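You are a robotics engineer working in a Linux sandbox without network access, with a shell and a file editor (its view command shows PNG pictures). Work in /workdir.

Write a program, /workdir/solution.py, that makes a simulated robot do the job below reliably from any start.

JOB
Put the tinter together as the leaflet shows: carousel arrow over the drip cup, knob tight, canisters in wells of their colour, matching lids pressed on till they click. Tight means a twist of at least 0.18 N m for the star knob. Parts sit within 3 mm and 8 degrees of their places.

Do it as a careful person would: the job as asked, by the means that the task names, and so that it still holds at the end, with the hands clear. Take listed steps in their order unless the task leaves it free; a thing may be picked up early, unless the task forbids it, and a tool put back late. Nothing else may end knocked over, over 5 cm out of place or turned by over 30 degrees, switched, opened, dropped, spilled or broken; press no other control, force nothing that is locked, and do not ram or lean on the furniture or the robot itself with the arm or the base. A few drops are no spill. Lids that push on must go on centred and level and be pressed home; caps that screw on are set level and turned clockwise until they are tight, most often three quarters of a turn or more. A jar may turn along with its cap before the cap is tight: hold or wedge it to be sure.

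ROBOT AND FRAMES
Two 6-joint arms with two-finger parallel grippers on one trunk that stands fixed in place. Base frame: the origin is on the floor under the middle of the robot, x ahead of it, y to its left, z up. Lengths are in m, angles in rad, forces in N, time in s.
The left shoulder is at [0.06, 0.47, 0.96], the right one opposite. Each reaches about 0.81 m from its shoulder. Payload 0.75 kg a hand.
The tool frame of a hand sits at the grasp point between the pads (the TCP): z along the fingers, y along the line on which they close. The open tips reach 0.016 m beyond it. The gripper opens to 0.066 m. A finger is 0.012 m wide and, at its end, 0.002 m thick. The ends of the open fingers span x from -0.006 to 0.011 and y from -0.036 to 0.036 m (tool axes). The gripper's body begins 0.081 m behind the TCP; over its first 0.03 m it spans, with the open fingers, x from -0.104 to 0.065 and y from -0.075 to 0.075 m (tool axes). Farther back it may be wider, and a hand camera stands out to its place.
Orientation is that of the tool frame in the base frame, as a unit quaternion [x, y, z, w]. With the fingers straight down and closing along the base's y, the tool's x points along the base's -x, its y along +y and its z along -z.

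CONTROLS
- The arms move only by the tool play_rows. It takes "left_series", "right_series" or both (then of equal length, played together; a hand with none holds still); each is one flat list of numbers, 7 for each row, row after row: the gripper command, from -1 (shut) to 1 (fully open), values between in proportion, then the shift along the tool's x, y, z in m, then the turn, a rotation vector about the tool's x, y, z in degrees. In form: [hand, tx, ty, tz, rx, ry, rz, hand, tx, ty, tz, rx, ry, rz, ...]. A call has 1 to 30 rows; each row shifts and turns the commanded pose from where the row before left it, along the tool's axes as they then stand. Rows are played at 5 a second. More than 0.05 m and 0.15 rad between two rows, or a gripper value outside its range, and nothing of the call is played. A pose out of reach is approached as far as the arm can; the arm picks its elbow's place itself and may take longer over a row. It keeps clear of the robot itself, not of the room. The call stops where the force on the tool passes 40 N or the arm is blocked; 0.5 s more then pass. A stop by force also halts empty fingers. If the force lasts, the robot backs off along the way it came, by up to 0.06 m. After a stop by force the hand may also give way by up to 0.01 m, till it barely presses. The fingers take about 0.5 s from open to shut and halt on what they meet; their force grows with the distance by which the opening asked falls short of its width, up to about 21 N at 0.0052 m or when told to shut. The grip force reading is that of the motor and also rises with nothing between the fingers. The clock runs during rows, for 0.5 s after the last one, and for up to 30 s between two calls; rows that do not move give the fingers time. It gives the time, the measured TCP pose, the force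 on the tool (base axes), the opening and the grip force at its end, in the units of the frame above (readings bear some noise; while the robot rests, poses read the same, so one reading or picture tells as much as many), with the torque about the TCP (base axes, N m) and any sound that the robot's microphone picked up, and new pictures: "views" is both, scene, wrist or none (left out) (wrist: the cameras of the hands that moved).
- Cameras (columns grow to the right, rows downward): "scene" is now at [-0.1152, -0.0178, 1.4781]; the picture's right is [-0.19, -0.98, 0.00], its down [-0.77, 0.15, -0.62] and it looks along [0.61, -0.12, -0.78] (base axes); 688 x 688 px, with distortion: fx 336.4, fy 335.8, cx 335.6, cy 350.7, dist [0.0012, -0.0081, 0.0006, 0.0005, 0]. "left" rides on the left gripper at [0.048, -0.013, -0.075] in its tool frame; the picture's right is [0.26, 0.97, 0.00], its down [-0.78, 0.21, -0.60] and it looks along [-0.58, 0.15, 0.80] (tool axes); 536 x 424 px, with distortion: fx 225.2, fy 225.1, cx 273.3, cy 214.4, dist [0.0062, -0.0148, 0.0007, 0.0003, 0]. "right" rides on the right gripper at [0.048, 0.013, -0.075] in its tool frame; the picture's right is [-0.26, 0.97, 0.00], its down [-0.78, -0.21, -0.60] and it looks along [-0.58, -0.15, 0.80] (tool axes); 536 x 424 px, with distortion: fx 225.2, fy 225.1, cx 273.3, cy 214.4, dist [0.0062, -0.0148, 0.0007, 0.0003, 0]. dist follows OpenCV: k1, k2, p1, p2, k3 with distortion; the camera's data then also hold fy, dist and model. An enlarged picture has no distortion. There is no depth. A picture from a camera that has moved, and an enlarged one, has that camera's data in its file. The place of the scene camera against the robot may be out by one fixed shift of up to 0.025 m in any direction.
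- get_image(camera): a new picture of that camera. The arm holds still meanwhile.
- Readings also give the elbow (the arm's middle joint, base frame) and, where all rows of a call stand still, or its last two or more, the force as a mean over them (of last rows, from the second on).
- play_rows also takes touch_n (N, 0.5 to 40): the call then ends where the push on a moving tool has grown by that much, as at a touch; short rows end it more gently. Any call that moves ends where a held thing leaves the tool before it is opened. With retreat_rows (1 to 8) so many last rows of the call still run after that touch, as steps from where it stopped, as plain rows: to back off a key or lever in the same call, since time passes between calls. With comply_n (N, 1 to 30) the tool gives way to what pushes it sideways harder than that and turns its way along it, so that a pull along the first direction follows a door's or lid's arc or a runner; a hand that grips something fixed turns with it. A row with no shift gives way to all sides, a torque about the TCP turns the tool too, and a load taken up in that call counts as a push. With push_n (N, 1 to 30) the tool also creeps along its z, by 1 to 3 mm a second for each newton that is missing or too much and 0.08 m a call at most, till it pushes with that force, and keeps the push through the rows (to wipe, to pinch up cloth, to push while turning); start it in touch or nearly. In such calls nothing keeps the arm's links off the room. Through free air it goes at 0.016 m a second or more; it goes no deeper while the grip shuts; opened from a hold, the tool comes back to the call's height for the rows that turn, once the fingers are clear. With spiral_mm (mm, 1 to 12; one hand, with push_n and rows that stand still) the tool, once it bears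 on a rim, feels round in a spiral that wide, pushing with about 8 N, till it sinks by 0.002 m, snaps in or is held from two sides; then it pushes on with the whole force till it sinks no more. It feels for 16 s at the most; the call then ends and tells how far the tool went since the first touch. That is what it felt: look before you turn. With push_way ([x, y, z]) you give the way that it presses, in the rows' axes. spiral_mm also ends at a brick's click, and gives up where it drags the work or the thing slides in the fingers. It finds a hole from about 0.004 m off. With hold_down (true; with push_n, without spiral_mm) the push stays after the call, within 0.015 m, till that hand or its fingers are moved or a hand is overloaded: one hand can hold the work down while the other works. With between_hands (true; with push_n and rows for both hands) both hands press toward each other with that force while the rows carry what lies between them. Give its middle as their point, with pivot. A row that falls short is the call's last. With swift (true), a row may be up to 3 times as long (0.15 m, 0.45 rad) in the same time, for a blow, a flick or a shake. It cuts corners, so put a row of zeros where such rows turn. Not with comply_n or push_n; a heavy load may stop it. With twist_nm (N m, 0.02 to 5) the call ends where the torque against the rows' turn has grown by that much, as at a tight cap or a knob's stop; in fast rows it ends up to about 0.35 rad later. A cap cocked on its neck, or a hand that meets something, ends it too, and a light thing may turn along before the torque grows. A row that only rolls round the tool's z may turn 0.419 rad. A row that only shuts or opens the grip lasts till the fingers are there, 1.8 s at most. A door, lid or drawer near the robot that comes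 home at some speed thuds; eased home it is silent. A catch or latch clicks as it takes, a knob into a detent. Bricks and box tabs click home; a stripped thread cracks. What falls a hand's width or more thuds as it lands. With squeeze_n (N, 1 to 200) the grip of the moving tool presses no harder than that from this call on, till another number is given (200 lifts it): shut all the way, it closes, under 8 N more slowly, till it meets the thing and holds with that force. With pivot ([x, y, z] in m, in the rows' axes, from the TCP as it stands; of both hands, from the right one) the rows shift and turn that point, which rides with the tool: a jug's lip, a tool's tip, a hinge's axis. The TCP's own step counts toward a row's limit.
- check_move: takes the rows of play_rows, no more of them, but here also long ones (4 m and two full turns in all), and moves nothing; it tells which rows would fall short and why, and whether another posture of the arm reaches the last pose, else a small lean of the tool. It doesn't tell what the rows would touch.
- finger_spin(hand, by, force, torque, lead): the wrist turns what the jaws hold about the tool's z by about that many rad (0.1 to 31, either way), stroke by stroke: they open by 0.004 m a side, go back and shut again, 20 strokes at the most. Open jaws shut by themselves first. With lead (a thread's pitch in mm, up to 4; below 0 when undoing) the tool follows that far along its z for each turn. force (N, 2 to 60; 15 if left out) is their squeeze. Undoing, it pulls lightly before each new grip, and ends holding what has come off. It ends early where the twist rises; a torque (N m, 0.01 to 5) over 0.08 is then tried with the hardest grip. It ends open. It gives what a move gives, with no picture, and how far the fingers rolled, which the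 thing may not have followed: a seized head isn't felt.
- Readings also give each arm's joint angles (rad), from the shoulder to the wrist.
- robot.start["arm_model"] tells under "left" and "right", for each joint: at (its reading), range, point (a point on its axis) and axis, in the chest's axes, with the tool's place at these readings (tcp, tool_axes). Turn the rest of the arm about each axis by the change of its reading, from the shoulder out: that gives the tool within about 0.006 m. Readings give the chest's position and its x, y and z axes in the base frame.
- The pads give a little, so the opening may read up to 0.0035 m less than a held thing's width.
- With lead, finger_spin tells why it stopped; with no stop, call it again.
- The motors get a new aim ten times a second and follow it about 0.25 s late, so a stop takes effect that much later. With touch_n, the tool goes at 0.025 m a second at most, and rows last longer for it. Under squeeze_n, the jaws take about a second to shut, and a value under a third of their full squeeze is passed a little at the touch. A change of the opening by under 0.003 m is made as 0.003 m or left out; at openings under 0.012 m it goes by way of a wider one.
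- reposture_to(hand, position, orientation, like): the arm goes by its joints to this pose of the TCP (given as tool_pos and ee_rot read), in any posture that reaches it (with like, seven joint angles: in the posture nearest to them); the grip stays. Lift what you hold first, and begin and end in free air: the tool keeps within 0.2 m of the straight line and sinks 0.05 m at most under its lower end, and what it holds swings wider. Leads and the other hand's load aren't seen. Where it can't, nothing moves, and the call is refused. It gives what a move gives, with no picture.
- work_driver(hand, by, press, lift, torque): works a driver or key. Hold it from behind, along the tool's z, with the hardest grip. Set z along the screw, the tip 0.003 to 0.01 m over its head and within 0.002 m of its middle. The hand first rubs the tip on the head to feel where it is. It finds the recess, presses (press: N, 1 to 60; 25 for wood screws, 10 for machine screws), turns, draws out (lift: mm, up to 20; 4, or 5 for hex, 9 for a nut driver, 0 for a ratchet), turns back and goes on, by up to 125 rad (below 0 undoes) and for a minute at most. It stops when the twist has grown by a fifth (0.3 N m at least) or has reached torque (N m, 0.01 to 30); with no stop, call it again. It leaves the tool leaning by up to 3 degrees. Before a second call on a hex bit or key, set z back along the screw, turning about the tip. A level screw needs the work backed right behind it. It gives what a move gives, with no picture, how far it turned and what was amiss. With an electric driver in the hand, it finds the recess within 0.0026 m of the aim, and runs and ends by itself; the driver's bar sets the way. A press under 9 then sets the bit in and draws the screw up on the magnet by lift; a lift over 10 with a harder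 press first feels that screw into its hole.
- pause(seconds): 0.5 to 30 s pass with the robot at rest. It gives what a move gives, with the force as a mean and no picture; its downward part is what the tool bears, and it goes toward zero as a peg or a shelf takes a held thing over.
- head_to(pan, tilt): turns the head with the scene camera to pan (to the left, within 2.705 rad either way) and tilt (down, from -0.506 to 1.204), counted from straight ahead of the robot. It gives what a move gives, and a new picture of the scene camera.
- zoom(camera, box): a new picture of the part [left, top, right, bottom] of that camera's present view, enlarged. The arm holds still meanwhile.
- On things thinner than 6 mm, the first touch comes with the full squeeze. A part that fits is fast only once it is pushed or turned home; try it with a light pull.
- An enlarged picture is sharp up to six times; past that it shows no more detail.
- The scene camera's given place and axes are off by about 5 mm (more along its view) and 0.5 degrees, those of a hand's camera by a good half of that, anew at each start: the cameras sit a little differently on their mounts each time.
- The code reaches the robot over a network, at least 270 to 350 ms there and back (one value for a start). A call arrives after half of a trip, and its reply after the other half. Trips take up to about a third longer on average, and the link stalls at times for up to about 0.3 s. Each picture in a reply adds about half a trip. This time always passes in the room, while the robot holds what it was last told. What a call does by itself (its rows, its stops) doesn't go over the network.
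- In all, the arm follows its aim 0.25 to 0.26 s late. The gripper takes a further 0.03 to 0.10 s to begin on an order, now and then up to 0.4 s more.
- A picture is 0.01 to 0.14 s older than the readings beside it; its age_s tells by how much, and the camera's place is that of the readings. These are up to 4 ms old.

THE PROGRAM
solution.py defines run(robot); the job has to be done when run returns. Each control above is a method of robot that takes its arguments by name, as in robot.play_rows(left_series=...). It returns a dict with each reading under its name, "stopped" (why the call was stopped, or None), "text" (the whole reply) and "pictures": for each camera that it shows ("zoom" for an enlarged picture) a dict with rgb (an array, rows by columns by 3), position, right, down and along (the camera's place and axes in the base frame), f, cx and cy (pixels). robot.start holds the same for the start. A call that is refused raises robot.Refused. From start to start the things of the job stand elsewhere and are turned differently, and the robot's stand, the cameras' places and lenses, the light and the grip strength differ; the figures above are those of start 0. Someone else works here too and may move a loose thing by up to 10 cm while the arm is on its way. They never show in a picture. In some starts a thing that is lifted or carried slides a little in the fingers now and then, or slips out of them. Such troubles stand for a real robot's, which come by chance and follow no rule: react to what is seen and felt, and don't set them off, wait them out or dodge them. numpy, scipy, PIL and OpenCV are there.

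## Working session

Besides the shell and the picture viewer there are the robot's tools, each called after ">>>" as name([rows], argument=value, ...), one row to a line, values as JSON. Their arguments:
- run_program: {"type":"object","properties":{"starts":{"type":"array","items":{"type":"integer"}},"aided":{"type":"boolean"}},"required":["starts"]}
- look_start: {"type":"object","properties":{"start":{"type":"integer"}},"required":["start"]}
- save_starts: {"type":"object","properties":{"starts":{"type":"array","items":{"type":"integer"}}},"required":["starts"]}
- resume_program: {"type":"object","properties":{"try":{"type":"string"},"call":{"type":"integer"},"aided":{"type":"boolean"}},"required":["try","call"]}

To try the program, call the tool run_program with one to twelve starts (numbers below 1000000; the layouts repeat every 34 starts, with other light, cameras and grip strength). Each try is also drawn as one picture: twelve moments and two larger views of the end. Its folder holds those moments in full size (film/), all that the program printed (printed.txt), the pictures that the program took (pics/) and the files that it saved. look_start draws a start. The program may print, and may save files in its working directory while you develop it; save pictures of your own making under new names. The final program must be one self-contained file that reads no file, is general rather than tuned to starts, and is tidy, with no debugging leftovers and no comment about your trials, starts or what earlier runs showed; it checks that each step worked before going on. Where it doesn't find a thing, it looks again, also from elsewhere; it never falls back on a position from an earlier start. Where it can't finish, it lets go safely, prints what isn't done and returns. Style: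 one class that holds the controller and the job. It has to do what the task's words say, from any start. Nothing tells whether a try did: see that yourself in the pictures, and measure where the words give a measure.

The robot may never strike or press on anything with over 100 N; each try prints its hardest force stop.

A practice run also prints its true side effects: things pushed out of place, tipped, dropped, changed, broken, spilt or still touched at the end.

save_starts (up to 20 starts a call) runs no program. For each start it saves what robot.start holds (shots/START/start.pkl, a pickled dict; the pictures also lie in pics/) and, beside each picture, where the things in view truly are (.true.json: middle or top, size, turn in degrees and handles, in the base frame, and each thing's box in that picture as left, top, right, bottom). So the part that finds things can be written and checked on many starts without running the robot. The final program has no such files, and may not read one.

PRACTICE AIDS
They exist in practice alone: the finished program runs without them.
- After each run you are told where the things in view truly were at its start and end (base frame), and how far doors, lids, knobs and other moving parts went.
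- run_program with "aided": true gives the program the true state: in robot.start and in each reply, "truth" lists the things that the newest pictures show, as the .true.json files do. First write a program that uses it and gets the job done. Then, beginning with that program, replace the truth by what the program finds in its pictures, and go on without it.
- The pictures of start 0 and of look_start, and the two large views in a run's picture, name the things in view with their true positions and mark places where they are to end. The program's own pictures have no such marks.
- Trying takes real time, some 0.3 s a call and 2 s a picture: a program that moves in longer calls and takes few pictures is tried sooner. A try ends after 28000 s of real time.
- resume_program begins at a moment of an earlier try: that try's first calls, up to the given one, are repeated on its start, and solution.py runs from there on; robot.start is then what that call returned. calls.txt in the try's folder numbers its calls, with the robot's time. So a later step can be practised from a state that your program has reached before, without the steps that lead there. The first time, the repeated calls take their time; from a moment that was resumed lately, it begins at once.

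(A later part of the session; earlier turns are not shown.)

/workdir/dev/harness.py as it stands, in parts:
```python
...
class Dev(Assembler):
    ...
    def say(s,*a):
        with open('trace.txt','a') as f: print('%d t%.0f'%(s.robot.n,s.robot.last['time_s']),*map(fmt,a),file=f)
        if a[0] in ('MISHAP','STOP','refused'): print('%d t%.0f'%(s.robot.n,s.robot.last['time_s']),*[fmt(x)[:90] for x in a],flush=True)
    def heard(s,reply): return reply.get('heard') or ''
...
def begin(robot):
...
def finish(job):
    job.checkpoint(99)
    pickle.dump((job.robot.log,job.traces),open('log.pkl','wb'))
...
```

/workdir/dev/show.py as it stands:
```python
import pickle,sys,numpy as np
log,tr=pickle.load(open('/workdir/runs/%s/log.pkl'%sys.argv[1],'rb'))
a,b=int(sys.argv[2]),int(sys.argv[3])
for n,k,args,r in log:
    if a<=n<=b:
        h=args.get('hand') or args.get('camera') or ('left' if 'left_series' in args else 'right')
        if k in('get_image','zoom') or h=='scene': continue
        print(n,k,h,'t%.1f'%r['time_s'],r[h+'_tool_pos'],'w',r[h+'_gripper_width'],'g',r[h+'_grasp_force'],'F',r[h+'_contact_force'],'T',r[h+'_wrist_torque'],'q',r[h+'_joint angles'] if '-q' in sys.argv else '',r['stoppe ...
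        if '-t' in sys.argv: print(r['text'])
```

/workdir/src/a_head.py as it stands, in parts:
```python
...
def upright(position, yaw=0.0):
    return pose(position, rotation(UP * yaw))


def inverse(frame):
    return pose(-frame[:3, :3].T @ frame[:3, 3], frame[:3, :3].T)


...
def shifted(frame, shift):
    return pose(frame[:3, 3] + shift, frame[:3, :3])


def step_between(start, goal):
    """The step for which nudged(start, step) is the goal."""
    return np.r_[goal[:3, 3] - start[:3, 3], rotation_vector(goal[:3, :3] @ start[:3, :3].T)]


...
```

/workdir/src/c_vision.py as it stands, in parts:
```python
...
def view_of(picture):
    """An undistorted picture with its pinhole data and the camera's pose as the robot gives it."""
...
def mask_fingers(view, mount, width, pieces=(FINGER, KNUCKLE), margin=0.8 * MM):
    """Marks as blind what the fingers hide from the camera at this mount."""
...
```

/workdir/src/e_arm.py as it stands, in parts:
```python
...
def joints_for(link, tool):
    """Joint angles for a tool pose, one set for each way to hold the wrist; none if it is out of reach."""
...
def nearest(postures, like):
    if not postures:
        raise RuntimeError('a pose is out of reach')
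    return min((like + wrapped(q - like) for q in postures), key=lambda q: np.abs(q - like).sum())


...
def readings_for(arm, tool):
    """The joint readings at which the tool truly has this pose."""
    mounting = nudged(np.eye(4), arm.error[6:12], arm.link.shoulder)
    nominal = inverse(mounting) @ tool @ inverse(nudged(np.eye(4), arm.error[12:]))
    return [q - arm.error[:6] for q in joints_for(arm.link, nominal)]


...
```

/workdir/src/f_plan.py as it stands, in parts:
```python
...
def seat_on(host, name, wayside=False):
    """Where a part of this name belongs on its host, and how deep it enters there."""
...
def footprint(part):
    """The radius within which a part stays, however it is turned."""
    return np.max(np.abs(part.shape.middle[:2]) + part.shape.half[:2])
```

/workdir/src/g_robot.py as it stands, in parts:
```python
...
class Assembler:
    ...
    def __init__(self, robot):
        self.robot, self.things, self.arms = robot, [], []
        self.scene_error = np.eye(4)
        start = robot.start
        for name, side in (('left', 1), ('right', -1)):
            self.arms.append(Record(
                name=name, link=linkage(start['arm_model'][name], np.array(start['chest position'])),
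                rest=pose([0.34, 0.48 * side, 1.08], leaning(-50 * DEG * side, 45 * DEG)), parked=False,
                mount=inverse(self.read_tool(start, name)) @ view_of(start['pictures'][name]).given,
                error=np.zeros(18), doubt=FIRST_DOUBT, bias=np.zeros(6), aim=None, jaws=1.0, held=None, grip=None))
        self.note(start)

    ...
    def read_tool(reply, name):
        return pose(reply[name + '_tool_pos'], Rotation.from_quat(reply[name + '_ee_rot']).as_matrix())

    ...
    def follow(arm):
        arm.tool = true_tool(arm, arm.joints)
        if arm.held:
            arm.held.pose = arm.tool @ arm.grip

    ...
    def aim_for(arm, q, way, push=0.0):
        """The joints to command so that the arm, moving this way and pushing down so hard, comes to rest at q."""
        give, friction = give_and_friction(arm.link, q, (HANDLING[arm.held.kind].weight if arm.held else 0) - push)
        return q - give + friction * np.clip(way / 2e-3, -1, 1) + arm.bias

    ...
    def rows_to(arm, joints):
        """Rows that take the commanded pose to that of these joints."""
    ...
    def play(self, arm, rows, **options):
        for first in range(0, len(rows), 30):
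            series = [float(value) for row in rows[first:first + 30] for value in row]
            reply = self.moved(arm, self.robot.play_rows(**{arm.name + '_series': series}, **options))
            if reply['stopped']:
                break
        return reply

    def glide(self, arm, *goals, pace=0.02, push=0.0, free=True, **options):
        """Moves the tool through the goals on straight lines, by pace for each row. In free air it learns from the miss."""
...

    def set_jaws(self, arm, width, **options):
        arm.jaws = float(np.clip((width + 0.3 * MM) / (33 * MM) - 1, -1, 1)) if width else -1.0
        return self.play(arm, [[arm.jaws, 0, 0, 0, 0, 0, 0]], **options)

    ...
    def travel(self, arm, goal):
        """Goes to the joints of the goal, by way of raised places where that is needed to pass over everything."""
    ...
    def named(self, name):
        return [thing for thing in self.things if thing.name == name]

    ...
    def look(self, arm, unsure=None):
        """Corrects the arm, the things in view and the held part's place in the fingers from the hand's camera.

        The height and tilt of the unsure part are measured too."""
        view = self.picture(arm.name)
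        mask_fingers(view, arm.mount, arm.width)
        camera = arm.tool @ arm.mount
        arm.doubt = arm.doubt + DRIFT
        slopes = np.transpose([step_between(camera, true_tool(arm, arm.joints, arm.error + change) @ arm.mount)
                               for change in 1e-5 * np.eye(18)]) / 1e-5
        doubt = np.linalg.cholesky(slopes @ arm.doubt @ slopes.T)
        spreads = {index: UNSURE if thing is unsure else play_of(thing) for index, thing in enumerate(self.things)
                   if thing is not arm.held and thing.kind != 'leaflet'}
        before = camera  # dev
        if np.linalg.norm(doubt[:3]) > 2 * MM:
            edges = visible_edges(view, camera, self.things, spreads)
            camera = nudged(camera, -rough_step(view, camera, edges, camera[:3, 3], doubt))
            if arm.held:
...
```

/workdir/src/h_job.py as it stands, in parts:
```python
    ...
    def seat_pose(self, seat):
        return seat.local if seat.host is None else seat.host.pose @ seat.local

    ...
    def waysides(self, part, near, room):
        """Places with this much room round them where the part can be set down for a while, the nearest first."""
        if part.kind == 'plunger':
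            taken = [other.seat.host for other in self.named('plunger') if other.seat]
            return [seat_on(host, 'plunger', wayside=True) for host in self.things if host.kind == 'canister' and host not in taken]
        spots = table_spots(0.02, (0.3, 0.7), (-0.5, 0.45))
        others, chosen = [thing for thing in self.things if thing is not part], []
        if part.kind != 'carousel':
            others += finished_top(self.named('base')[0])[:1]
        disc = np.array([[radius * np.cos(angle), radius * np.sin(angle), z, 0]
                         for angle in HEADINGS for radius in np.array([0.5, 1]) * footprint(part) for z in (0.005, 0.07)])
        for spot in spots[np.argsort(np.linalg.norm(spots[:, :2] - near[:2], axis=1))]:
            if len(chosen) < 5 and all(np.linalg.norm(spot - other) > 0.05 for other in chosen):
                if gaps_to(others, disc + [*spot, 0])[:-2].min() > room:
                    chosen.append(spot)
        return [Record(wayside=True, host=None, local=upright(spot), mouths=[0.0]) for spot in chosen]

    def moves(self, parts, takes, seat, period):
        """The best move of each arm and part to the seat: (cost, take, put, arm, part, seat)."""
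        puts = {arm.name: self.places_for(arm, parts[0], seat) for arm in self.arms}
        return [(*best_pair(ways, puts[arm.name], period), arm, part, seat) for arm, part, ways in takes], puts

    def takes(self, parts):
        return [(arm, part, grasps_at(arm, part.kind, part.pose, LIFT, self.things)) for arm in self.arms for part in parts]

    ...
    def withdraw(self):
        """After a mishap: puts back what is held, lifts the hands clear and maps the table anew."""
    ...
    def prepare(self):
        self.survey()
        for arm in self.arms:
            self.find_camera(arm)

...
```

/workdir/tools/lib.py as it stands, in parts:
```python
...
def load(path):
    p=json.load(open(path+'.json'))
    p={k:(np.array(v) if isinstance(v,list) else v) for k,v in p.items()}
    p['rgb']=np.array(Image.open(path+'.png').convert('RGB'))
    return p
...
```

```bash
cd /workdir && python - <<'E'
import pickle
log,tr=pickle.load(open('runs/020_start104/log.pkl','rb'))
for n,k,a,r in log:
    if r.get('heard') or 'hear' in r.get('text','') or 'sound' in r.get('text',''): print(n,k,r.get('heard'))
for n,k,a,r in log:
    if n in (488,): print(r['text'])
E
python dev/show.py 020_start104 478 495; python dev/show.py 020_start104 516 533;  python dev/show.py 020_start104 589 606; grep -n "48[0-9]\|49[0-2]" runs/020_start104/calls.txt | cut -c1-200 | head -14
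```

```text
488 play_rows snap
561 play_rows snap
time_s: 730.0
left_tool_pos: [0.3356, 0.4947, 1.0823]
left_ee_rot: [0.824, -0.413, 0.361, 0.142]
left_contact_force: [-0.1, -0.8, 0.4]
left_wrist_torque: [-0.02, 0.01, 0.0]
left_gripper_width: 0.0483
left_grasp_force: 0.1
left_joint angles: [-0.628, -0.445, 0.0, 2.131, 0.806, 1.415, 1.47]
left_elbow: [-0.001, 0.426, 1.2562]
right_tool_pos: [0.5767, -0.0646, 0.903]
right_ee_rot: [0.947, 0.156, 0.277, -0.04]
right_contact_force: [1.2, 1.6, 19.4]
right_wrist_torque: [-0.15, -0.04, 0.04]
right_gripper_width: 0.0458
right_grasp_force: 25.7
right_joint angles: [0.733, 0.827, 0.0, 0.904, -0.286, 0.904, -2.616]
right_elbow: [0.2541, -0.2951, 1.1188]
right joints allow a turn about the tool's z of: [5.585, -0.349]
chest position: [-0.0004, 0.0001, 0.9599]
chest axes: [[1.0, 0.0, 0.0004], [0.0, 1.0, 0.0], [-0.0004, 0.0, 1.0]]
head pan, tilt: [-0.035, 0.747]
heard: snap
478 play_rows right t715.4 [0.5765, -0.0633, 0.917] w 0.0462 g 26.8 F [1.5, 1.1, 1.1] T [-0.07, 0.07, -0.01] q   
480 play_rows right t718.9 [0.5781, -0.0641, 0.9094] w 0.0462 g 27.1 F [0.6, 0.3, 5.0] T [-0.13, 0.03, -0.04] q   
482 play_rows right t721.8 [0.5781, -0.0643, 0.909] w 0.0462 g 27.2 F [-3.4, -2.6, 8.8] T [-0.21, -0.17, -0.01] q   
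484 play_rows right t724.6 [0.5768, -0.0645, 0.9051] w 0.0462 g 26.4 F [1.3, 1.4, 10.8] T [-0.13, 0.03, 0.0] q   
486 play_rows right t727.4 [0.5766, -0.0645, 0.9051] w 0.0462 g 26.8 F [1.3, 0.8, 12.4] T [-0.12, -0.04, -0.03] q   
488 play_rows right t730.0 [0.5767, -0.0646, 0.903] w 0.0458 g 25.7 F [1.2, 1.6, 19.4] T [-0.15, -0.04, 0.04] q   [('heard', 'snap')]
490 play_rows right t732.6 [0.5767, -0.0645, 0.9028] w 0.0458 g 26.2 F [1.4, 2.1, 22.9] T [-0.03, -0.14, -0.01] q   
492 play_rows right t735.3 [0.5762, -0.065, 0.9035] w 0.0458 g 26.5 F [-1.4, -1.7, 1.2] T [0.03, -0.08, -0.01] q   
493 play_rows right t736.6 [0.5754, -0.0657, 0.9033] w 0.064 g 0.0 F [-2.4, -2.7, -1.6] T [0.02, -0.02, 0.04] q   
494 play_rows right t738.5 [0.5745, -0.065, 0.9503] w 0.064 g 0.0 F [-0.7, -0.7, -1.6] T [0.04, -0.02, 0.0] q   
516 play_rows right t773.7 [0.4838, -0.0726, 0.9111] w 0.0465 g 26.8 F [1.1, 1.3, -0.1] T [-0.03, 0.02, 0.04] q   
518 play_rows right t776.9 [0.4852, -0.0721, 0.9057] w 0.0465 g 27.0 F [-0.2, 1.6, 7.3] T [-0.21, 0.09, -0.04] q   
520 play_rows right t779.9 [0.4854, -0.0722, 0.9055] w 0.0465 g 26.8 F [0.2, 2.9, 10.7] T [-0.33, 0.08, -0.08] q   
522 play_rows right t782.8 [0.4851, -0.0722, 0.9054] w 0.0465 g 27.2 F [0.4, 3.1, 14.4] T [-0.32, 0.1, 0.0] q   
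524 play_rows right t785.5 [0.4841, -0.0722, 0.9007] w 0.0465 g 27.2 F [-1.6, -0.4, 12.8] T [-0.35, 0.06, -0.01] q   
526 play_rows right t788.2 [0.4839, -0.0721, 0.9005] w 0.0465 g 27.0 F [1.1, 0.5, 19.4] T [-0.21, -0.03, 0.07] q   
528 play_rows right t790.8 [0.4841, -0.0719, 0.9001] w 0.0465 g 26.9 F [-0.8, -0.6, 24.2] T [-0.2, -0.08, 0.11] q   
530 play_rows right t793.6 [0.4838, -0.0728, 0.8971] w 0.0462 g 25.9 F [-2.3, -3.3, -1.7] T [-0.02, -0.06, -0.01] q   
531 play_rows right t794.8 [0.4837, -0.0726, 0.8973] w 0.0644 g 0.1 F [-1.7, -2.0, -1.6] T [-0.02, 0.0, -0.01] q   
532 play_rows right t796.7 [0.4839, -0.0735, 0.9402] w 0.0644 g 0.0 F [0.7, -0.3, -1.0] T [0.02, -0.04, 0.01] q   
589 play_rows right t888.2 [0.4928, -0.1591, 0.9144] w 0.0455 g 27.4 F [0.5, 0.6, 1.3] T [-0.02, 0.06, 0.0] q   
591 play_rows right t891.5 [0.495, -0.158, 0.9091] w 0.0455 g 27.2 F [-1.4, -0.4, 7.6] T [0.02, 0.22, 0.07] q   
593 play_rows right t894.3 [0.4946, -0.1583, 0.9089] w 0.0455 g 27.0 F [-0.6, -1.0, 12.2] T [0.16, 0.29, 0.08] q   
595 play_rows right t897.2 [0.4932, -0.157, 0.9086] w 0.0455 g 26.9 F [1.1, 0.7, 12.9] T [0.14, 0.27, 0.02] q   
597 play_rows right t900.3 [0.493, -0.1581, 0.9083] w 0.0455 g 27.0 F [-0.1, -0.2, 16.2] T [0.23, 0.35, 0.04] q   
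599 play_rows right t903.3 [0.4917, -0.1579, 0.9075] w 0.0455 g 27.3 F [0.9, -0.3, 23.8] T [0.3, 0.47, 0.1] q   
601 play_rows right t906.3 [0.4925, -0.1608, 0.9041] w 0.0455 g 26.3 F [0.2, -0.5, 26.2] T [0.23, 0.16, 0.07] q   
603 play_rows right t909.2 [0.4931, -0.1599, 0.9053] w 0.0455 g 26.9 F [1.4, 1.1, 1.6] T [-0.05, 0.15, 0.03] q   
604 play_rows right t910.3 [0.4927, -0.1602, 0.9049] w 0.0648 g 0.1 F [1.0, 0.9, 0.5] T [-0.07, 0.08, 0.01] q   
605 play_rows right t912.2 [0.491, -0.1611, 0.948] w 0.0648 g 0.0 F [0.1, 0.2, -1.9] T [0.01, -0.07, 0.02] q   
316:316 481.7 s reposture_to
317:317 482.9 s reposture_to
318:318 483.4 s get_image
319:319 485.6 s play_rows
320:320 486.0 s get_image
321:321 488.8 s play_rows
322:322 489.3 s get_image
323:323 491.3 s play_rows
324:324 491.7 s get_image
480:480 719.4 s get_image
481:481 721.8 s play_rows
482:482 722.2 s get_image
483:483 724.6 s play_rows
484:484 725.2 s get_image
```

```bash
cd /workdir && awk '/checkpoint 1/{f=1} f' runs/020_start102/trace.txt | cut -c1-190 | sed -n 20,130p
```

```text
63 t97   left [-0.1 0.0 -0.0 -0.0 -0.1 0.0] 19 1.00
63 t97 carousel left lean/heading [40.0 270.0] -90.00 cost 1.24 1.32 [320.0 40.0 740.0]
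63 t97   travel 0 0
64 t105   travel 0 0
67 t108     look [1.4 0.5 -1.0 -0.2 1.9 -2.2] 
69 t110     look [0.2 0.2 -0.0 -1.2 1.5 0.1] 
71 t114   width 35.6 miss [0.6 0.2 0.4 -3.7 3.5 -0.5] 413 0.76
72 t114     look [0.0 0.0 -0.0 0.0 -0.1 0.1] held 475 0.75 [-0.1 -0.1 0.1 -0.5 -0.7 1.1] 
74 t117     look [-0.1 0.1 -0.0 0.2 0.2 -0.1] held 475 0.71 [0.0 -0.1 -0.0 0.2 0.6 -0.3] 
74 t117   travel 0.08 0.13
78 t124     look [-2.5 -0.7 -0.8 2.7 -2.3 2.4] held 458 0.57 [0.1 1.2 1.3 41.2 -2.3 0.8] 
80 t127     look [0.3 0.4 -0.2 -0.1 0.2 -0.2] held 476 0.50 [-0.0 1.5 6.7 48.2 -11.2 12.5] 
80 t127   above 0.00 [4.2 -14.7 43.2 -17.3 -31.7 13.1]
81 t132 STOP stopped in row 17 (left hand): the force on the tool passed its limit at 40 N (the readings are from after the stop); the commanded pose is now the measured one
82 t132     look [0.0 -0.3 0.0 0.3 0.2 0.4] held 487 0.54 [0.3 0.8 0.8 45.3 -11.4 3.8] 
82 t132   PECK carousel 0.00 0 [9.0 -20.3 44.8 -42.1 -38.7 3.8]
84 t135     look [-0.6 1.8 3.2 -3.6 -0.3 1.8] held 481 0.57 [0.0 0.0 0.1 4.1 -0.8 -0.4] 
84 t135   above 0.00 [9.7 -15.7 48.7 -81.6 -31.3 13.1]
85 t140 STOP stopped in row 17 (left hand): the force on the tool passed its limit at 40 N (the readings are from after the stop); the commanded pose is now the measured one
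86 t140     look [-0.0 -0.3 0.4 0.0 -0.2 1.0] held 487 0.55 [-0.0 0.0 0.0 0.2 -0.1 0.3] 
86 t140   PECK carousel 0.00 1 [10.3 -19.7 49.8 -93.5 -40.9 0.3]
88 t142     look [-0.1 -0.5 0.3 -0.1 -0.2 0.2] held 492 0.57 [0.0 0.0 0.0 1.0 -0.2 0.1] 
88 t142   above 0.00 [11.1 -19.9 49.7 -92.8 -29.1 17.0]
89 t148 STOP stopped in row 20 (left hand): the force on the tool passed its limit at 40 N (the readings are from after the stop); the commanded pose is now the measured one
90 t148     look [0.2 0.1 0.2 -0.0 -0.3 0.9] held 494 0.55 [-0.0 -0.0 -0.0 -0.2 -0.0 -0.3] 
90 t148   PECK carousel 0.00 2 [12.0 -20.4 50.5 -103.5 -35.1 8.0]
92 t151     look [-0.1 -0.1 0.2 -0.1 -0.2 0.3] held 493 0.57 [0.0 0.0 0.0 0.1 -0.1 0.3] 
92 t151   above 0.00 [12.6 -20.1 50.2 -101.2 -20.5 22.2]
93 t156 STOP stopped in row 20 (left hand): the force on the tool passed its limit at 40 N (the readings are from after the stop); the commanded pose is now the measured one
94 t156     look [-0.8 2.2 -0.1 0.4 5.4 -0.9] held 489 0.55 [0.0 0.0 -0.0 -0.6 0.3 -0.1] 
94 t156   PECK carousel 0.00 3 [11.0 -18.5 50.6 -109.2 -22.7 14.3]
95 t159 STOP stopped in row 7 (left hand): the force on the tool passed its limit at 45 N (the readings are from after the stop); the commanded pose is now the measured one
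96 t159     look [-0.3 0.1 0.2 -0.2 -0.4 -0.1] held 493 0.56 [-0.0 -0.0 0.0 0.2 0.1 -0.2] 
96 t159   above 0.00 [11.4 -19.1 50.6 -98.3 -17.4 17.7]
97 t164 STOP stopped in row 19 (left hand): the force on the tool passed its limit at 40 N (the readings are from after the stop); the commanded pose is now the measured one
98 t164     look [-0.0 0.1 -0.2 0.8 0.2 0.4] held 492 0.55 [-0.0 0.0 0.0 0.3 -0.1 0.4] 
98 t164   PECK carousel 0.00 4 [11.5 -19.5 50.4 -104.2 -29.0 6.6]
100 t167     look [-0.4 -0.1 0.1 -0.0 -0.5 -0.4] held 493 0.56 [-0.0 -0.0 -0.0 -0.4 -0.2 0.2] 
100 t167   above 0.00 [11.9 -19.4 50.4 -100.4 -25.4 10.8]
102 t174     look [0.2 0.2 -0.3 0.5 0.7 1.0] held 493 0.57 [0.0 -0.0 0.0 0.5 0.1 -0.5] 
102 t174   PECK carousel 0.00 5 [18.5 -25.1 50.4 -125.1 -37.9 17.9]
104 t177     look [-0.7 1.5 0.8 -0.9 1.6 0.1] held 496 0.58 [0.0 -0.0 0.0 1.0 -0.1 0.1] 
104 t177   above 0.00 [11.4 -21.3 54.2 -101.6 -33.4 6.9]
106 t184     look [0.0 -0.3 0.7 2.4 0.5 0.7] held 490 0.58 [0.0 -0.0 -0.0 0.2 0.1 -0.2] 
106 t184   PECK carousel 0.00 6 [16.5 -27.4 51.7 -117.7 -39.2 10.7]
108 t187     look [-0.1 -0.2 0.1 -0.3 0.8 1.5] held 496 0.55 [-0.0 0.0 -0.0 -0.8 -0.1 0.2] 
108 t187   above 0.00 [12.2 -18.5 52.8 -100.6 -29.9 12.6]
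110 t193     look [0.7 0.1 -1.3 -1.6 -0.3 -1.5] held 494 0.57 [0.0 -0.0 -0.0 0.2 0.1 -0.0] 
110 t193   PECK carousel 0.00 7 [16.5 -25.3 50.8 -127.1 -39.0 6.5]
112 t197     look [-0.1 -0.6 -0.1 0.0 -1.6 -0.3] held 495 0.56 [0.0 -0.0 0.0 0.2 -0.0 -0.3] 
112 t197   above 0.00 [13.6 -23.3 52.9 -104.7 -34.2 11.8]
114 t203     look [-1.0 -1.1 0.4 2.9 1.7 6.6] held 492 0.57 [-0.0 0.0 -0.0 -0.2 0.0 0.4] 
114 t203   PECK carousel 0.00 8 [17.4 -27.6 51.0 -116.6 -39.7 19.1]
116 t206     look [-0.4 -0.1 -0.7 -7.2 6.0 4.9] held 495 0.56 [0.0 -0.0 -0.0 -0.2 0.1 -0.3] 
116 t206   above 0.00 [10.0 -23.7 52.5 -110.2 -27.4 8.5]
118 t213     look [0.5 0.1 0.3 -0.3 0.2 1.0] held 492 0.57 [-0.0 0.0 0.0 0.6 -0.2 0.2] 
118 t213   PECK carousel 0.00 9 [16.5 -26.6 50.8 -118.6 -41.0 11.2]
120 t216     look [-0.7 0.8 1.2 3.9 -0.1 -2.1] held 496 0.57 [0.0 -0.0 0.0 0.3 -0.1 -0.3] 
120 t216   above 0.00 [13.0 -17.9 54.0 -96.5 -30.8 10.1]
122 t222     look [0.9 -0.4 -1.2 -1.9 -4.4 1.2] held 494 0.57 [-0.0 0.0 -0.1 -0.3 -0.1 0.4] 
122 t222   PECK carousel 0.00 10 [18.9 -25.6 51.0 -128.2 -41.8 13.6]
124 t226     look [1.4 -0.8 -1.1 1.7 -3.7 -9.8] held 496 0.57 [0.0 -0.0 0.0 0.3 -0.3 -0.0] 
124 t226   above 0.00 [14.8 -22.9 52.0 -97.4 -32.6 -1.1]
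126 t232     look [1.5 -0.6 0.2 1.3 2.4 -3.5] held 490 0.58 [-0.0 0.0 0.0 0.3 0.2 -0.1] 
126 t232   PECK carousel 0.00 11 [16.9 -29.0 49.5 -117.1 -30.2 3.7]
128 t235     look [-2.0 -3.5 1.9 4.8 5.5 17.4] held 493 0.56 [0.0 0.0 -0.0 -0.9 0.3 -0.3] 
128 t235   above 0.00 [7.4 -22.3 51.4 -93.5 -23.0 23.7]
130 t242     look [-0.5 0.8 -0.8 0.4 0.2 0.6] held 493 0.56 [-0.0 -0.0 -0.0 0.6 -0.1 0.0] 
130 t242   PECK carousel 0.00 12 [13.7 -26.5 51.2 -125.9 -32.4 5.0]
130 t242 MISHAP the carousel does not go into its place
131 t244   travel 0.08 0.08
135 t249     look [1.3 7.9 -2.4 6.9 -6.1 -14.8] held 495 0.70 [-0.1 -0.1 -0.1 -0.1 -1.7 -0.3] [('stirrer', 21, 0.0)]
137 t252     look [-1.2 5.2 0.7 11.3 1.6 -24.2] held 493 0.71 [-0.0 -0.0 -0.0 -0.5 -0.3 0.5] [('stirrer', 20, 0.05)]
137 t252   above 0.00 [-4.1 9.4 2.3 20.8 8.7 -25.3]
139 t254     look [3.0 6.0 2.8 24.3 16.6 -24.0] held 497 0.71 [0.0 0.5 -0.6 27.9 -3.8 -0.1] 
139 t254   PECK carousel 0.00 0 [4.9 11.3 4.1 43.0 13.3 -8.8]
141 t256     look [-0.9 0.7 -0.7 -6.3 -3.2 0.6] held 500 0.67 [0.0 0.1 -0.1 5.0 -1.0 -0.6] 
141 t256   above 0.00 [-0.6 1.3 7.4 2.3 -1.0 9.0]
143 t259     look [0.4 -1.0 1.1 1.0 -1.0 -2.8] held 508 0.68 [0.1 0.2 -0.1 10.0 -3.9 0.7] 
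143 t259   PECK carousel 0.00 1 [3.5 -1.4 8.0 8.5 -0.1 12.7]
145 t261     look [-0.0 0.2 -0.4 -5.0 -0.5 -2.3] held 509 0.66 [0.0 -0.0 -0.0 -0.2 0.1 -0.4] 
145 t261   above 0.00 [1.9 -1.8 9.7 -10.8 -12.4 0.2]
147 t264     look [0.8 0.3 -0.2 -1.4 1.5 -0.3] held 509 0.67 [-0.0 0.0 -0.0 -0.2 -0.2 0.3] 
147 t264   PECK carousel 0.00 2 [4.6 -1.9 9.1 -10.8 2.4 9.8]
149 t266     look [1.5 0.1 -0.7 -1.8 2.2 -3.8] held 508 0.67 [0.0 -0.0 0.0 0.6 -0.1 -0.3] 
149 t266   above 0.00 [2.6 -1.6 7.2 1.1 -1.9 -1.5]
151 t268     look [-0.1 -0.3 0.1 0.1 0.3 -0.4] held 509 0.68 [0.0 0.0 -0.0 0.3 0.1 0.0] 
151 t268   PECK carousel 0.00 3 [4.6 -2.1 8.0 -7.8 2.4 10.7]
153 t270     look [-1.2 1.0 -0.4 -5.6 -5.3 -3.1] held 510 0.69 [-0.0 0.0 0.0 1.1 -0.5 0.2] 
153 t270   above 0.00 [-2.5 0.7 7.2 -5.3 -9.4 -1.4]
155 t273     look [-0.1 -1.3 -0.5 -0.8 -0.3 -1.2] held 510 0.70 [0.0 -0.0 -0.0 0.1 0.0 -0.1] 
155 t273   PECK carousel 0.00 4 [2.1 -1.6 6.1 -2.2 4.1 11.7]
157 t275     look [-0.0 -1.2 0.0 1.7 -1.4 -5.5] held 511 0.70 [-0.0 -0.0 -0.0 0.1 0.0 0.2] 
157 t275   above 0.00 [0.1 -0.5 4.8 8.6 1.0 -8.7]
159 t278     look [0.8 0.4 0.9 -4.0 -1.1 1.6] held 510 0.69 [-0.0 0.0 0.0 -0.3 0.1 -0.0] 
159 t278   PECK carousel 0.00 5 [5.3 0.1 7.8 -11.0 2.5 14.1]
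161 t280     look [0.7 1.3 -0.6 -2.1 -0.0 -2.4] held 511 0.70 [0.0 0.0 0.0 0.4 -0.2 0.1] 
161 t280   above 0.00 [-0.2 0.4 4.9 3.8 -1.2 -1.7]
163 t282     look [-0.5 0.2 -2.2 -8.5 3.9 1.8] held 512 0.70 [-0.0 -0.0 -0.0 0.3 0.0 0.1] 
163 t282   PECK carousel 0.00 6 [2.8 -1.9 4.2 -10.7 8.6 15.2]
165 t284     look [0.0 0.3 0.7 -2.6 -5.7 -4.5] held 511 0.69 [0.0 -0.0 -0.0 0.0 0.1 -0.3] 
165 t284   above 0.00 [-2.4 2.1 4.5 2.9 -4.8 -7.1]
167 t287     look [1.1 0.0 0.6 -1.0 0.6 0.1] held 511 0.70 [-0.0 0.0 -0.0 0.1 0.2 0.2] 
167 t287   PECK carousel 0.00 7 [2.9 0.9 4.1 -5.7 2.0 8.0]
169 t289     look [0.7 -0.5 0.5 1.9 -1.1 -1.6] held 511 0.69 [0.0 -0.0 0.0 -0.0 0.1 -0.2] 
169 t289   above 0.00 [2.1 -0.5 4.2 4.8 2.0 0.9]
171 t291     look [0.1 -0.0 0.7 -0.9 -1.9 -2.3] held 511 0.71 [-0.0 0.0 0.0 0.7 -0.1 0.2] 
171 t291   PECK carousel 0.00 8 [5.8 -1.9 5.3 -6.0 2.5 12.1]
173 t293     look [0.1 0.5 -1.4 -0.6 1.6 -1.8] held 513 0.70 [-0.0 -0.0 -0.0 0.4 -0.1 -0.1] 
173 t293   above 0.00 [-3.8 1.2 3.4 4.0 7.8 2.5]
175 t296     look [-0.2 -0.7 0.2 -5.0 -1.5 -3.6] held 513 0.70 [-0.0 0.0 -0.0 0.1 0.4 0.2] 
```

```bash
cd /workdir && ls runs/020_start104/pics | tail -3; cat runs/020_start104/pics/$(ls runs/020_start104/pics | grep json | tail -1); python - <<'E'
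import pickle
log,tr=pickle.load(open('runs/020_start104/log.pkl','rb'))
for n,k,a,r in log:
    if n in (523,): print(r)
st=pickle.load(open('shots/0/start.pkl','rb'))
p=st['pictures']['left']
print({k:v for k,v in p.items() if k!='rgb'})
E
```

```text
763_right.png
767_right.json
767_right.png
{"position": [0.454, -0.2114, 1.0495], "right": [0.8257, -0.5358, -0.1767], "down": [-0.5636, -0.798, -0.2132], "along": [-0.0268, 0.2756, -0.9609], "f": 225.2, "cx": 273.3, "cy": 214.4, "fy": 225.1, "dist": [0.0062, -0.0148, 0.0007, 0.0003, 0], "model": "radial", "age_s": 0.089}{'stopped': None, 'text': 'taken', 'taken': ''}
{'position': array([0.2381, 0.0311, 1.1195]), 'right': array([-0.251 ,  0.9678,  0.021 ]), 'down': array([0.7838, 0.1905, 0.591 ]), 'along': array([ 0.5679,  0.1649, -0.8064]), 'f': 225.2, 'cx': 273.3, 'cy': 214.4, 'fy': 225.1, 'dist': array([ 0.0062, -0.0148,  0.0007,  0.0003,  0.    ]), 'model': 'radial', 'age_s': 0.032}
```

```bash
cd /workdir && python - <<'E'
p='src/g_robot.py'; s=open(p).read()
s=s.replace("""            self.arms.append(Record(
""","""            mount = inverse(self.read_tool(start, name)) @ view_of(start['pictures'][name]).given
            self.arms.append(Record(
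""")
s=s.replace("""                mount=inverse(self.read_tool(start, name)) @ view_of(start['pictures'][name]).given,
""","""                given_mount=mount, mount=mount,
""")
s=s.replace("""        mask_fingers(view, arm.mount, arm.width)
        camera = arm.tool @ arm.mount
""","""        mask_fingers(view, arm.mount, arm.width)
        arm.joints = nearest(joints_for(arm.link, view.given @ inverse(arm.given_mount)) or [arm.joints], arm.joints)
        self.follow(arm)
        camera = arm.tool @ arm.mount
""")
s=s.replace("""    def set_jaws(self""","""    def press(self, arm, tool, force):
        \"\"\"Bears down with this force on the way to the tool pose and lets up again; tells whether something snapped.\"\"\"
        q = nearest(readings_for(arm, tool), arm.joints)
        pushes = force * np.array([0.2, 0.4, 0.55, 0.7, 0.8, 0.9, 1, 1, 1, 1, 0.6, 0.3, 0])
        reply = self.play(arm, [row for push in pushes for row in self.rows_to(arm, self.aim_for(arm, q, np.zeros(6), push))])
        self.say('  pressed', force, self.heard(reply), arm.width * 1e3)  # dev
        return any(sound in reply.get('heard', '') for sound in ('snap', 'click'))

    def set_jaws(self""")
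open(p,'w').write(s)
p='src/h_job.py'; s=open(p).read()
s=s.replace("""        disc = np.array([[radius * np.cos(angle), radius * np.sin(angle), z, 0]
                         for angle in HEADINGS for radius in np.array([0.5, 1]) * footprint(part) for z in (0.005, 0.07)])
""","""        disc = np.array([[0, 0, z, footprint(part)] for z in (0.005, 0.07)])
""")
open(p,'w').write(s)
E
cat > solution.py <<'E'
exec(open('/workdir/dev/harness.py').read())
def lidz(job,arm,name):
    v=job.robot.get_image(camera=arm.name)
    t=[(x['name'][:14],np.round(x['centre'],4).tolist()) for x in v.get('truth',[]) if name.split()[0] in x['name']]
    job.say('    TRUTH',t)
def run(robot):
    job,step,cfg=begin(robot)
    try:
        job.prepare()
        for paint in ('green','red','yellow'):
          try:
            lid=job.named(paint+' lid')[0]; host=job.named(paint+' canister')[0]
            seat=seat_on(host,lid.name); seat.mouths=np.array([6*MM])
            cost,take,put,arm,part,seat=min(job.moves([lid],job.takes([lid]),seat,None)[0],key=lambda m:m[0])
            if cost==np.inf: continue
            job.take(arm,part,take)
            turn=put[2]-take[2]
            frame=lambda: job.seat_pose(seat)@upright([0,0,0],turn)
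            over=lambda h,a=0.0: shifted(frame(),h*UP+a)@inverse(arm.grip)
            job.travel(arm,nearest(readings_for(arm,over(26*MM)),put[3:])); job.look(arm)
            for k in range(6):
                job.glide(arm,over(11*MM),pace=8*MM,free=not k); job.look(arm)
                job.say('  above',step_between(frame(),part.pose)*1e3); lidz(job,arm,lid.name)
                job.glide(arm,over(8*MM),over(2*MM),pace=2*MM,free=False); job.look(arm)
                job.say('  PECK',step_between(frame(),part.pose)*1e3); lidz(job,arm,lid.name)
                if (part.pose-frame())[2,3]<4.8*MM: break
            for f in (6,10,14,18,22,26,30,35,40,46):
                s=job.press(arm,over(0),f); job.look(arm)
                job.say('  after',f,step_between(frame(),part.pose)*1e3); lidz(job,arm,lid.name)
                if s: break
            print(paint,'pecks',k+1,'snap',s,'at',f)
            job.glide(arm,arm.tool,free=False)
            arm.held,part.seat,part.pose=None,seat,frame()
            job.set_jaws(arm,0.064); job.glide(arm,shifted(arm.tool,0.01*UP),shifted(arm.tool,LIFT*UP),pace=0.012); job.look(arm,part)
            job.say('  left',step_between(frame(),part.pose)*1e3); lidz(job,arm,lid.name)
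          except RuntimeError as e:
            job.say('MISHAP',e); job.withdraw()
    except Exception: traceback.print_exc(file=__import__('sys').stdout)
    finish(job)
E
```

```text
(no output)
```

>>> run_program(starts=[104,114,115,116], aided=true)

```text
start 104: the program ran to its end; ended at 250 s after 162 calls; force stops 0; side effects: none; picture: runs/021_start104/film.png
truly, at the start (base frame, m): drip cup middle [0.418, 0.337, 0.756], turned -120.0 degrees; tinter carousel middle [0.499, 0.152, 0.757], turned -93.0 degrees; brass spacer middle [0.518, 0.356, 0.744], turned -63.0 degrees; red tint canister middle [0.425, -0.408, 0.777], turned -31.0 degrees; tint stirrer middle [0.605, -0.231, 0.794], turned 19.0 degrees; pump plunger middle [0.771, -0.27, 0.799], turned -106.0 degrees; yellow tint canister middle [0.389, -0.243, 0.777], turned 30.0 degrees; tint stirrer middle [0.639, -0.347, 0.794], turned 6.0 degrees; pump plunger middle [0.757, -0.318, 0.799], turned -106.0 degrees; blue tint canister middle [0.314, -0.383, 0.777], turned -15.0 degrees; tint stirrer middle [0.601, -0.412, 0.794], turned 13.0 degrees; pump plunger middle [0.743, -0.366, 0.799], turned -106.0 degrees; green tint canister middle [0.412, -0.329, 0.777], turned 0.0 degrees; tint stirrer middle [0.643, -0.496, 0.794], turned 0.0 degrees; pump plunger middle [0.729, -0.414, 0.799], turned -106.0 degrees; star knob middle [0.692, 0.327, 0.754], turned -110.0 degrees
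truly, at the end (base frame, m): drip cup middle [0.418, 0.337, 0.756], turned -120.0 degrees; tinter carousel middle [0.499, 0.152, 0.757], turned -93.0 degrees; brass spacer middle [0.518, 0.356, 0.744], turned -63.0 degrees; red tint canister middle [0.424, -0.409, 0.777], turned -31.0 degrees; tint stirrer middle [0.605, -0.231, 0.794], turned 19.0 degrees; pump plunger middle [0.771, -0.27, 0.799], turned -106.0 degrees; yellow tint canister middle [0.391, -0.244, 0.777], turned 32.0 degrees; tint stirrer middle [0.639, -0.347, 0.794], turned 6.0 degrees; pump plunger middle [0.757, -0.318, 0.799], turned -106.0 degrees; blue tint canister middle [0.314, -0.383, 0.777], turned -15.0 degrees; tint stirrer middle [0.601, -0.412, 0.794], turned 13.0 degrees; pump plunger middle [0.743, -0.366, 0.799], turned -106.0 degrees; green tint canister middle [0.414, -0.331, 0.777], turned 1.0 degrees; tint stirrer middle [0.643, -0.496, 0.794], turned 0.0 degrees; pump plunger middle [0.729, -0.414, 0.799], turned -106.0 degrees; star knob middle [0.692, 0.327, 0.754], turned -110.0 degrees
green pecks 1 snap True at 26
red pecks 1 snap True at 40
yellow pecks 1 snap False at 46

start 114: the program ran to its end; ended at 237 s after 158 calls; force stops 0; side effects: none; picture: runs/021_start114/film.png
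truly, at the start (base frame, m): drip cup middle [0.419, 0.243, 0.756], turned -103.0 degrees; tinter carousel middle [0.55, 0.025, 0.757], turned -107.0 degrees; brass spacer middle [0.506, 0.254, 0.744], turned -102.0 degrees; red tint canister middle [0.429, -0.505, 0.777], turned -1.0 degrees; tint stirrer middle [0.62, -0.31, 0.794], turned 30.0 degrees; pump plunger middle [0.748, -0.391, 0.799], turned -84.0 degrees; yellow tint canister middle [0.33, -0.32, 0.777], turned -32.0 degrees; tint stirrer middle [0.635, -0.436, 0.794], turned 1.0 degrees; pump plunger middle [0.753, -0.441, 0.799], turned -84.0 degrees; blue tint canister middle [0.439, -0.61, 0.777], turned 21.0 degrees; tint stirrer middle [0.661, -0.498, 0.794], turned -10.0 degrees; pump plunger middle [0.759, -0.49, 0.799], turned -84.0 degrees; green tint canister middle [0.359, -0.44, 0.777], turned 0.0 degrees; tint stirrer middle [0.606, -0.596, 0.794], turned -31.0 degrees; pump plunger middle [0.764, -0.54, 0.799], turned -84.0 degrees; star knob middle [0.574, 0.244, 0.754], turned -75.0 degrees
truly, at the end (base frame, m): drip cup middle [0.419, 0.243, 0.756], turned -103.0 degrees; tinter carousel middle [0.55, 0.025, 0.757], turned -107.0 degrees; brass spacer middle [0.506, 0.254, 0.744], turned -102.0 degrees; red tint canister middle [0.428, -0.504, 0.777], turned -4.0 degrees; tint stirrer middle [0.62, -0.31, 0.794], turned 30.0 degrees; pump plunger middle [0.748, -0.391, 0.799], turned -84.0 degrees; yellow tint canister middle [0.328, -0.321, 0.777], turned -33.0 degrees; tint stirrer middle [0.635, -0.436, 0.794], turned 1.0 degrees; pump plunger middle [0.753, -0.441, 0.799], turned -84.0 degrees; blue tint canister middle [0.354, -0.613, 0.777], turned 19.0 degrees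; tint stirrer middle [0.661, -0.498, 0.794], turned -10.0 degrees; pump plunger middle [0.759, -0.49, 0.799], turned -84.0 degrees; green tint canister middle [0.361, -0.442, 0.777], turned 1.0 degrees; tint stirrer middle [0.606, -0.596, 0.794], turned -31.0 degrees; pump plunger middle [0.764, -0.54, 0.799], turned -84.0 degrees; star knob middle [0.574, 0.244, 0.754], turned -75.0 degrees
green pecks 1 snap True at 18
red pecks 1 snap False at 46
yellow pecks 1 snap False at 46

start 115: the program ran to its end; ended at 225 s after 157 calls; force stops 0; side effects: none; picture: runs/021_start115/film.png
truly, at the start (base frame, m): drip cup middle [0.403, 0.412, 0.756], turned -77.0 degrees; tinter carousel middle [0.519, 0.199, 0.757], turned -91.0 degrees; brass spacer middle [0.519, 0.377, 0.744], turned -59.0 degrees; red tint canister middle [0.418, -0.305, 0.777], turned 27.0 degrees; tint stirrer middle [0.649, -0.128, 0.794], turned 0.0 degrees; pump plunger middle [0.703, -0.194, 0.799], turned -63.0 degrees; yellow tint canister middle [0.364, -0.107, 0.777], turned 23.0 degrees; tint stirrer middle [0.59, -0.222, 0.794], turned 1.0 degrees; pump plunger middle [0.726, -0.238, 0.799], turned -63.0 degrees; blue tint canister middle [0.319, -0.337, 0.777], turned -27.0 degrees; tint stirrer middle [0.63, -0.293, 0.794], turned 25.0 degrees; pump plunger middle [0.749, -0.283, 0.799], turned -63.0 degrees; green tint canister middle [0.334, -0.188, 0.777], turned 7.0 degrees; tint stirrer middle [0.637, -0.416, 0.794], turned -31.0 degrees; pump plunger middle [0.772, -0.327, 0.799], turned -63.0 degrees; star knob middle [0.595, 0.399, 0.754], turned -116.0 degrees
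truly, at the end (base frame, m): drip cup middle [0.403, 0.412, 0.756], turned -77.0 degrees; tinter carousel middle [0.519, 0.199, 0.757], turned -91.0 degrees; brass spacer middle [0.519, 0.377, 0.744], turned -59.0 degrees; red tint canister middle [0.42, -0.305, 0.777], turned 27.0 degrees; tint stirrer middle [0.649, -0.128, 0.794], turned 0.0 degrees; pump plunger middle [0.703, -0.194, 0.799], turned -63.0 degrees; yellow tint canister middle [0.366, -0.106, 0.777], turned 22.0 degrees; tint stirrer middle [0.59, -0.222, 0.794], turned 1.0 degrees; pump plunger middle [0.726, -0.238, 0.799], turned -63.0 degrees; blue tint canister middle [0.319, -0.337, 0.777], turned -27.0 degrees; tint stirrer middle [0.63, -0.293, 0.794], turned 25.0 degrees; pump plunger middle [0.749, -0.283, 0.799], turned -63.0 degrees; green tint canister middle [0.335, -0.187, 0.777], turned 7.0 degrees; tint stirrer middle [0.637, -0.416, 0.794], turned -31.0 degrees; pump plunger middle [0.772, -0.327, 0.799], turned -63.0 degrees; star knob middle [0.595, 0.399, 0.754], turned -116.0 degrees
green pecks 1 snap True at 26
red pecks 1 snap True at 35
yellow pecks 1 snap True at 40

start 116: the program ran to its end; ended at 239 s after 160 calls; force stops 0; side effects: none; picture: runs/021_start116/film.png
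truly, at the start (base frame, m): drip cup middle [0.438, 0.453, 0.756], turned -108.0 degrees; tinter carousel middle [0.514, 0.221, 0.757], turned -85.0 degrees; brass spacer middle [0.517, 0.398, 0.744], turned -99.0 degrees; red tint canister middle [0.325, -0.181, 0.777], turned 22.0 degrees; tint stirrer middle [0.604, -0.154, 0.794], turned -6.0 degrees; pump plunger middle [0.727, -0.177, 0.799], turned -86.0 degrees; yellow tint canister middle [0.322, -0.039, 0.777], turned 12.0 degrees; tint stirrer middle [0.62, -0.226, 0.794], turned -12.0 degrees; pump plunger middle [0.73, -0.227, 0.799], turned -86.0 degrees; blue tint canister middle [0.388, -0.387, 0.777], turned 16.0 degrees; tint stirrer middle [0.659, -0.307, 0.794], turned 32.0 degrees; pump plunger middle [0.733, -0.277, 0.799], turned -86.0 degrees; green tint canister middle [0.428, -0.256, 0.777], turned -31.0 degrees; tint stirrer middle [0.594, -0.352, 0.794], turned -1.0 degrees; pump plunger middle [0.737, -0.327, 0.799], turned -86.0 degrees; star knob middle [0.644, 0.415, 0.754], turned -60.0 degrees
truly, at the end (base frame, m): drip cup middle [0.438, 0.453, 0.756], turned -108.0 degrees; tinter carousel middle [0.514, 0.221, 0.757], turned -85.0 degrees; brass spacer middle [0.517, 0.398, 0.744], turned -99.0 degrees; red tint canister middle [0.325, -0.181, 0.777], turned 22.0 degrees; tint stirrer middle [0.604, -0.154, 0.794], turned -6.0 degrees; pump plunger middle [0.727, -0.177, 0.799], turned -86.0 degrees; yellow tint canister middle [0.323, -0.041, 0.777], turned 9.0 degrees; tint stirrer middle [0.62, -0.226, 0.794], turned -12.0 degrees; pump plunger middle [0.73, -0.227, 0.799], turned -86.0 degrees; blue tint canister middle [0.388, -0.387, 0.777], turned 16.0 degrees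; tint stirrer middle [0.659, -0.307, 0.794], turned 32.0 degrees; pump plunger middle [0.733, -0.277, 0.799], turned -86.0 degrees; green tint canister middle [0.428, -0.255, 0.777], turned -31.0 degrees; tint stirrer middle [0.594, -0.352, 0.794], turned -1.0 degrees; pump plunger middle [0.737, -0.327, 0.799], turned -86.0 degrees; star knob middle [0.644, 0.415, 0.754], turned -60.0 degrees
green pecks 1 snap True at 35
red pecks 1 snap True at 26
yellow pecks 1 snap True at 46
```

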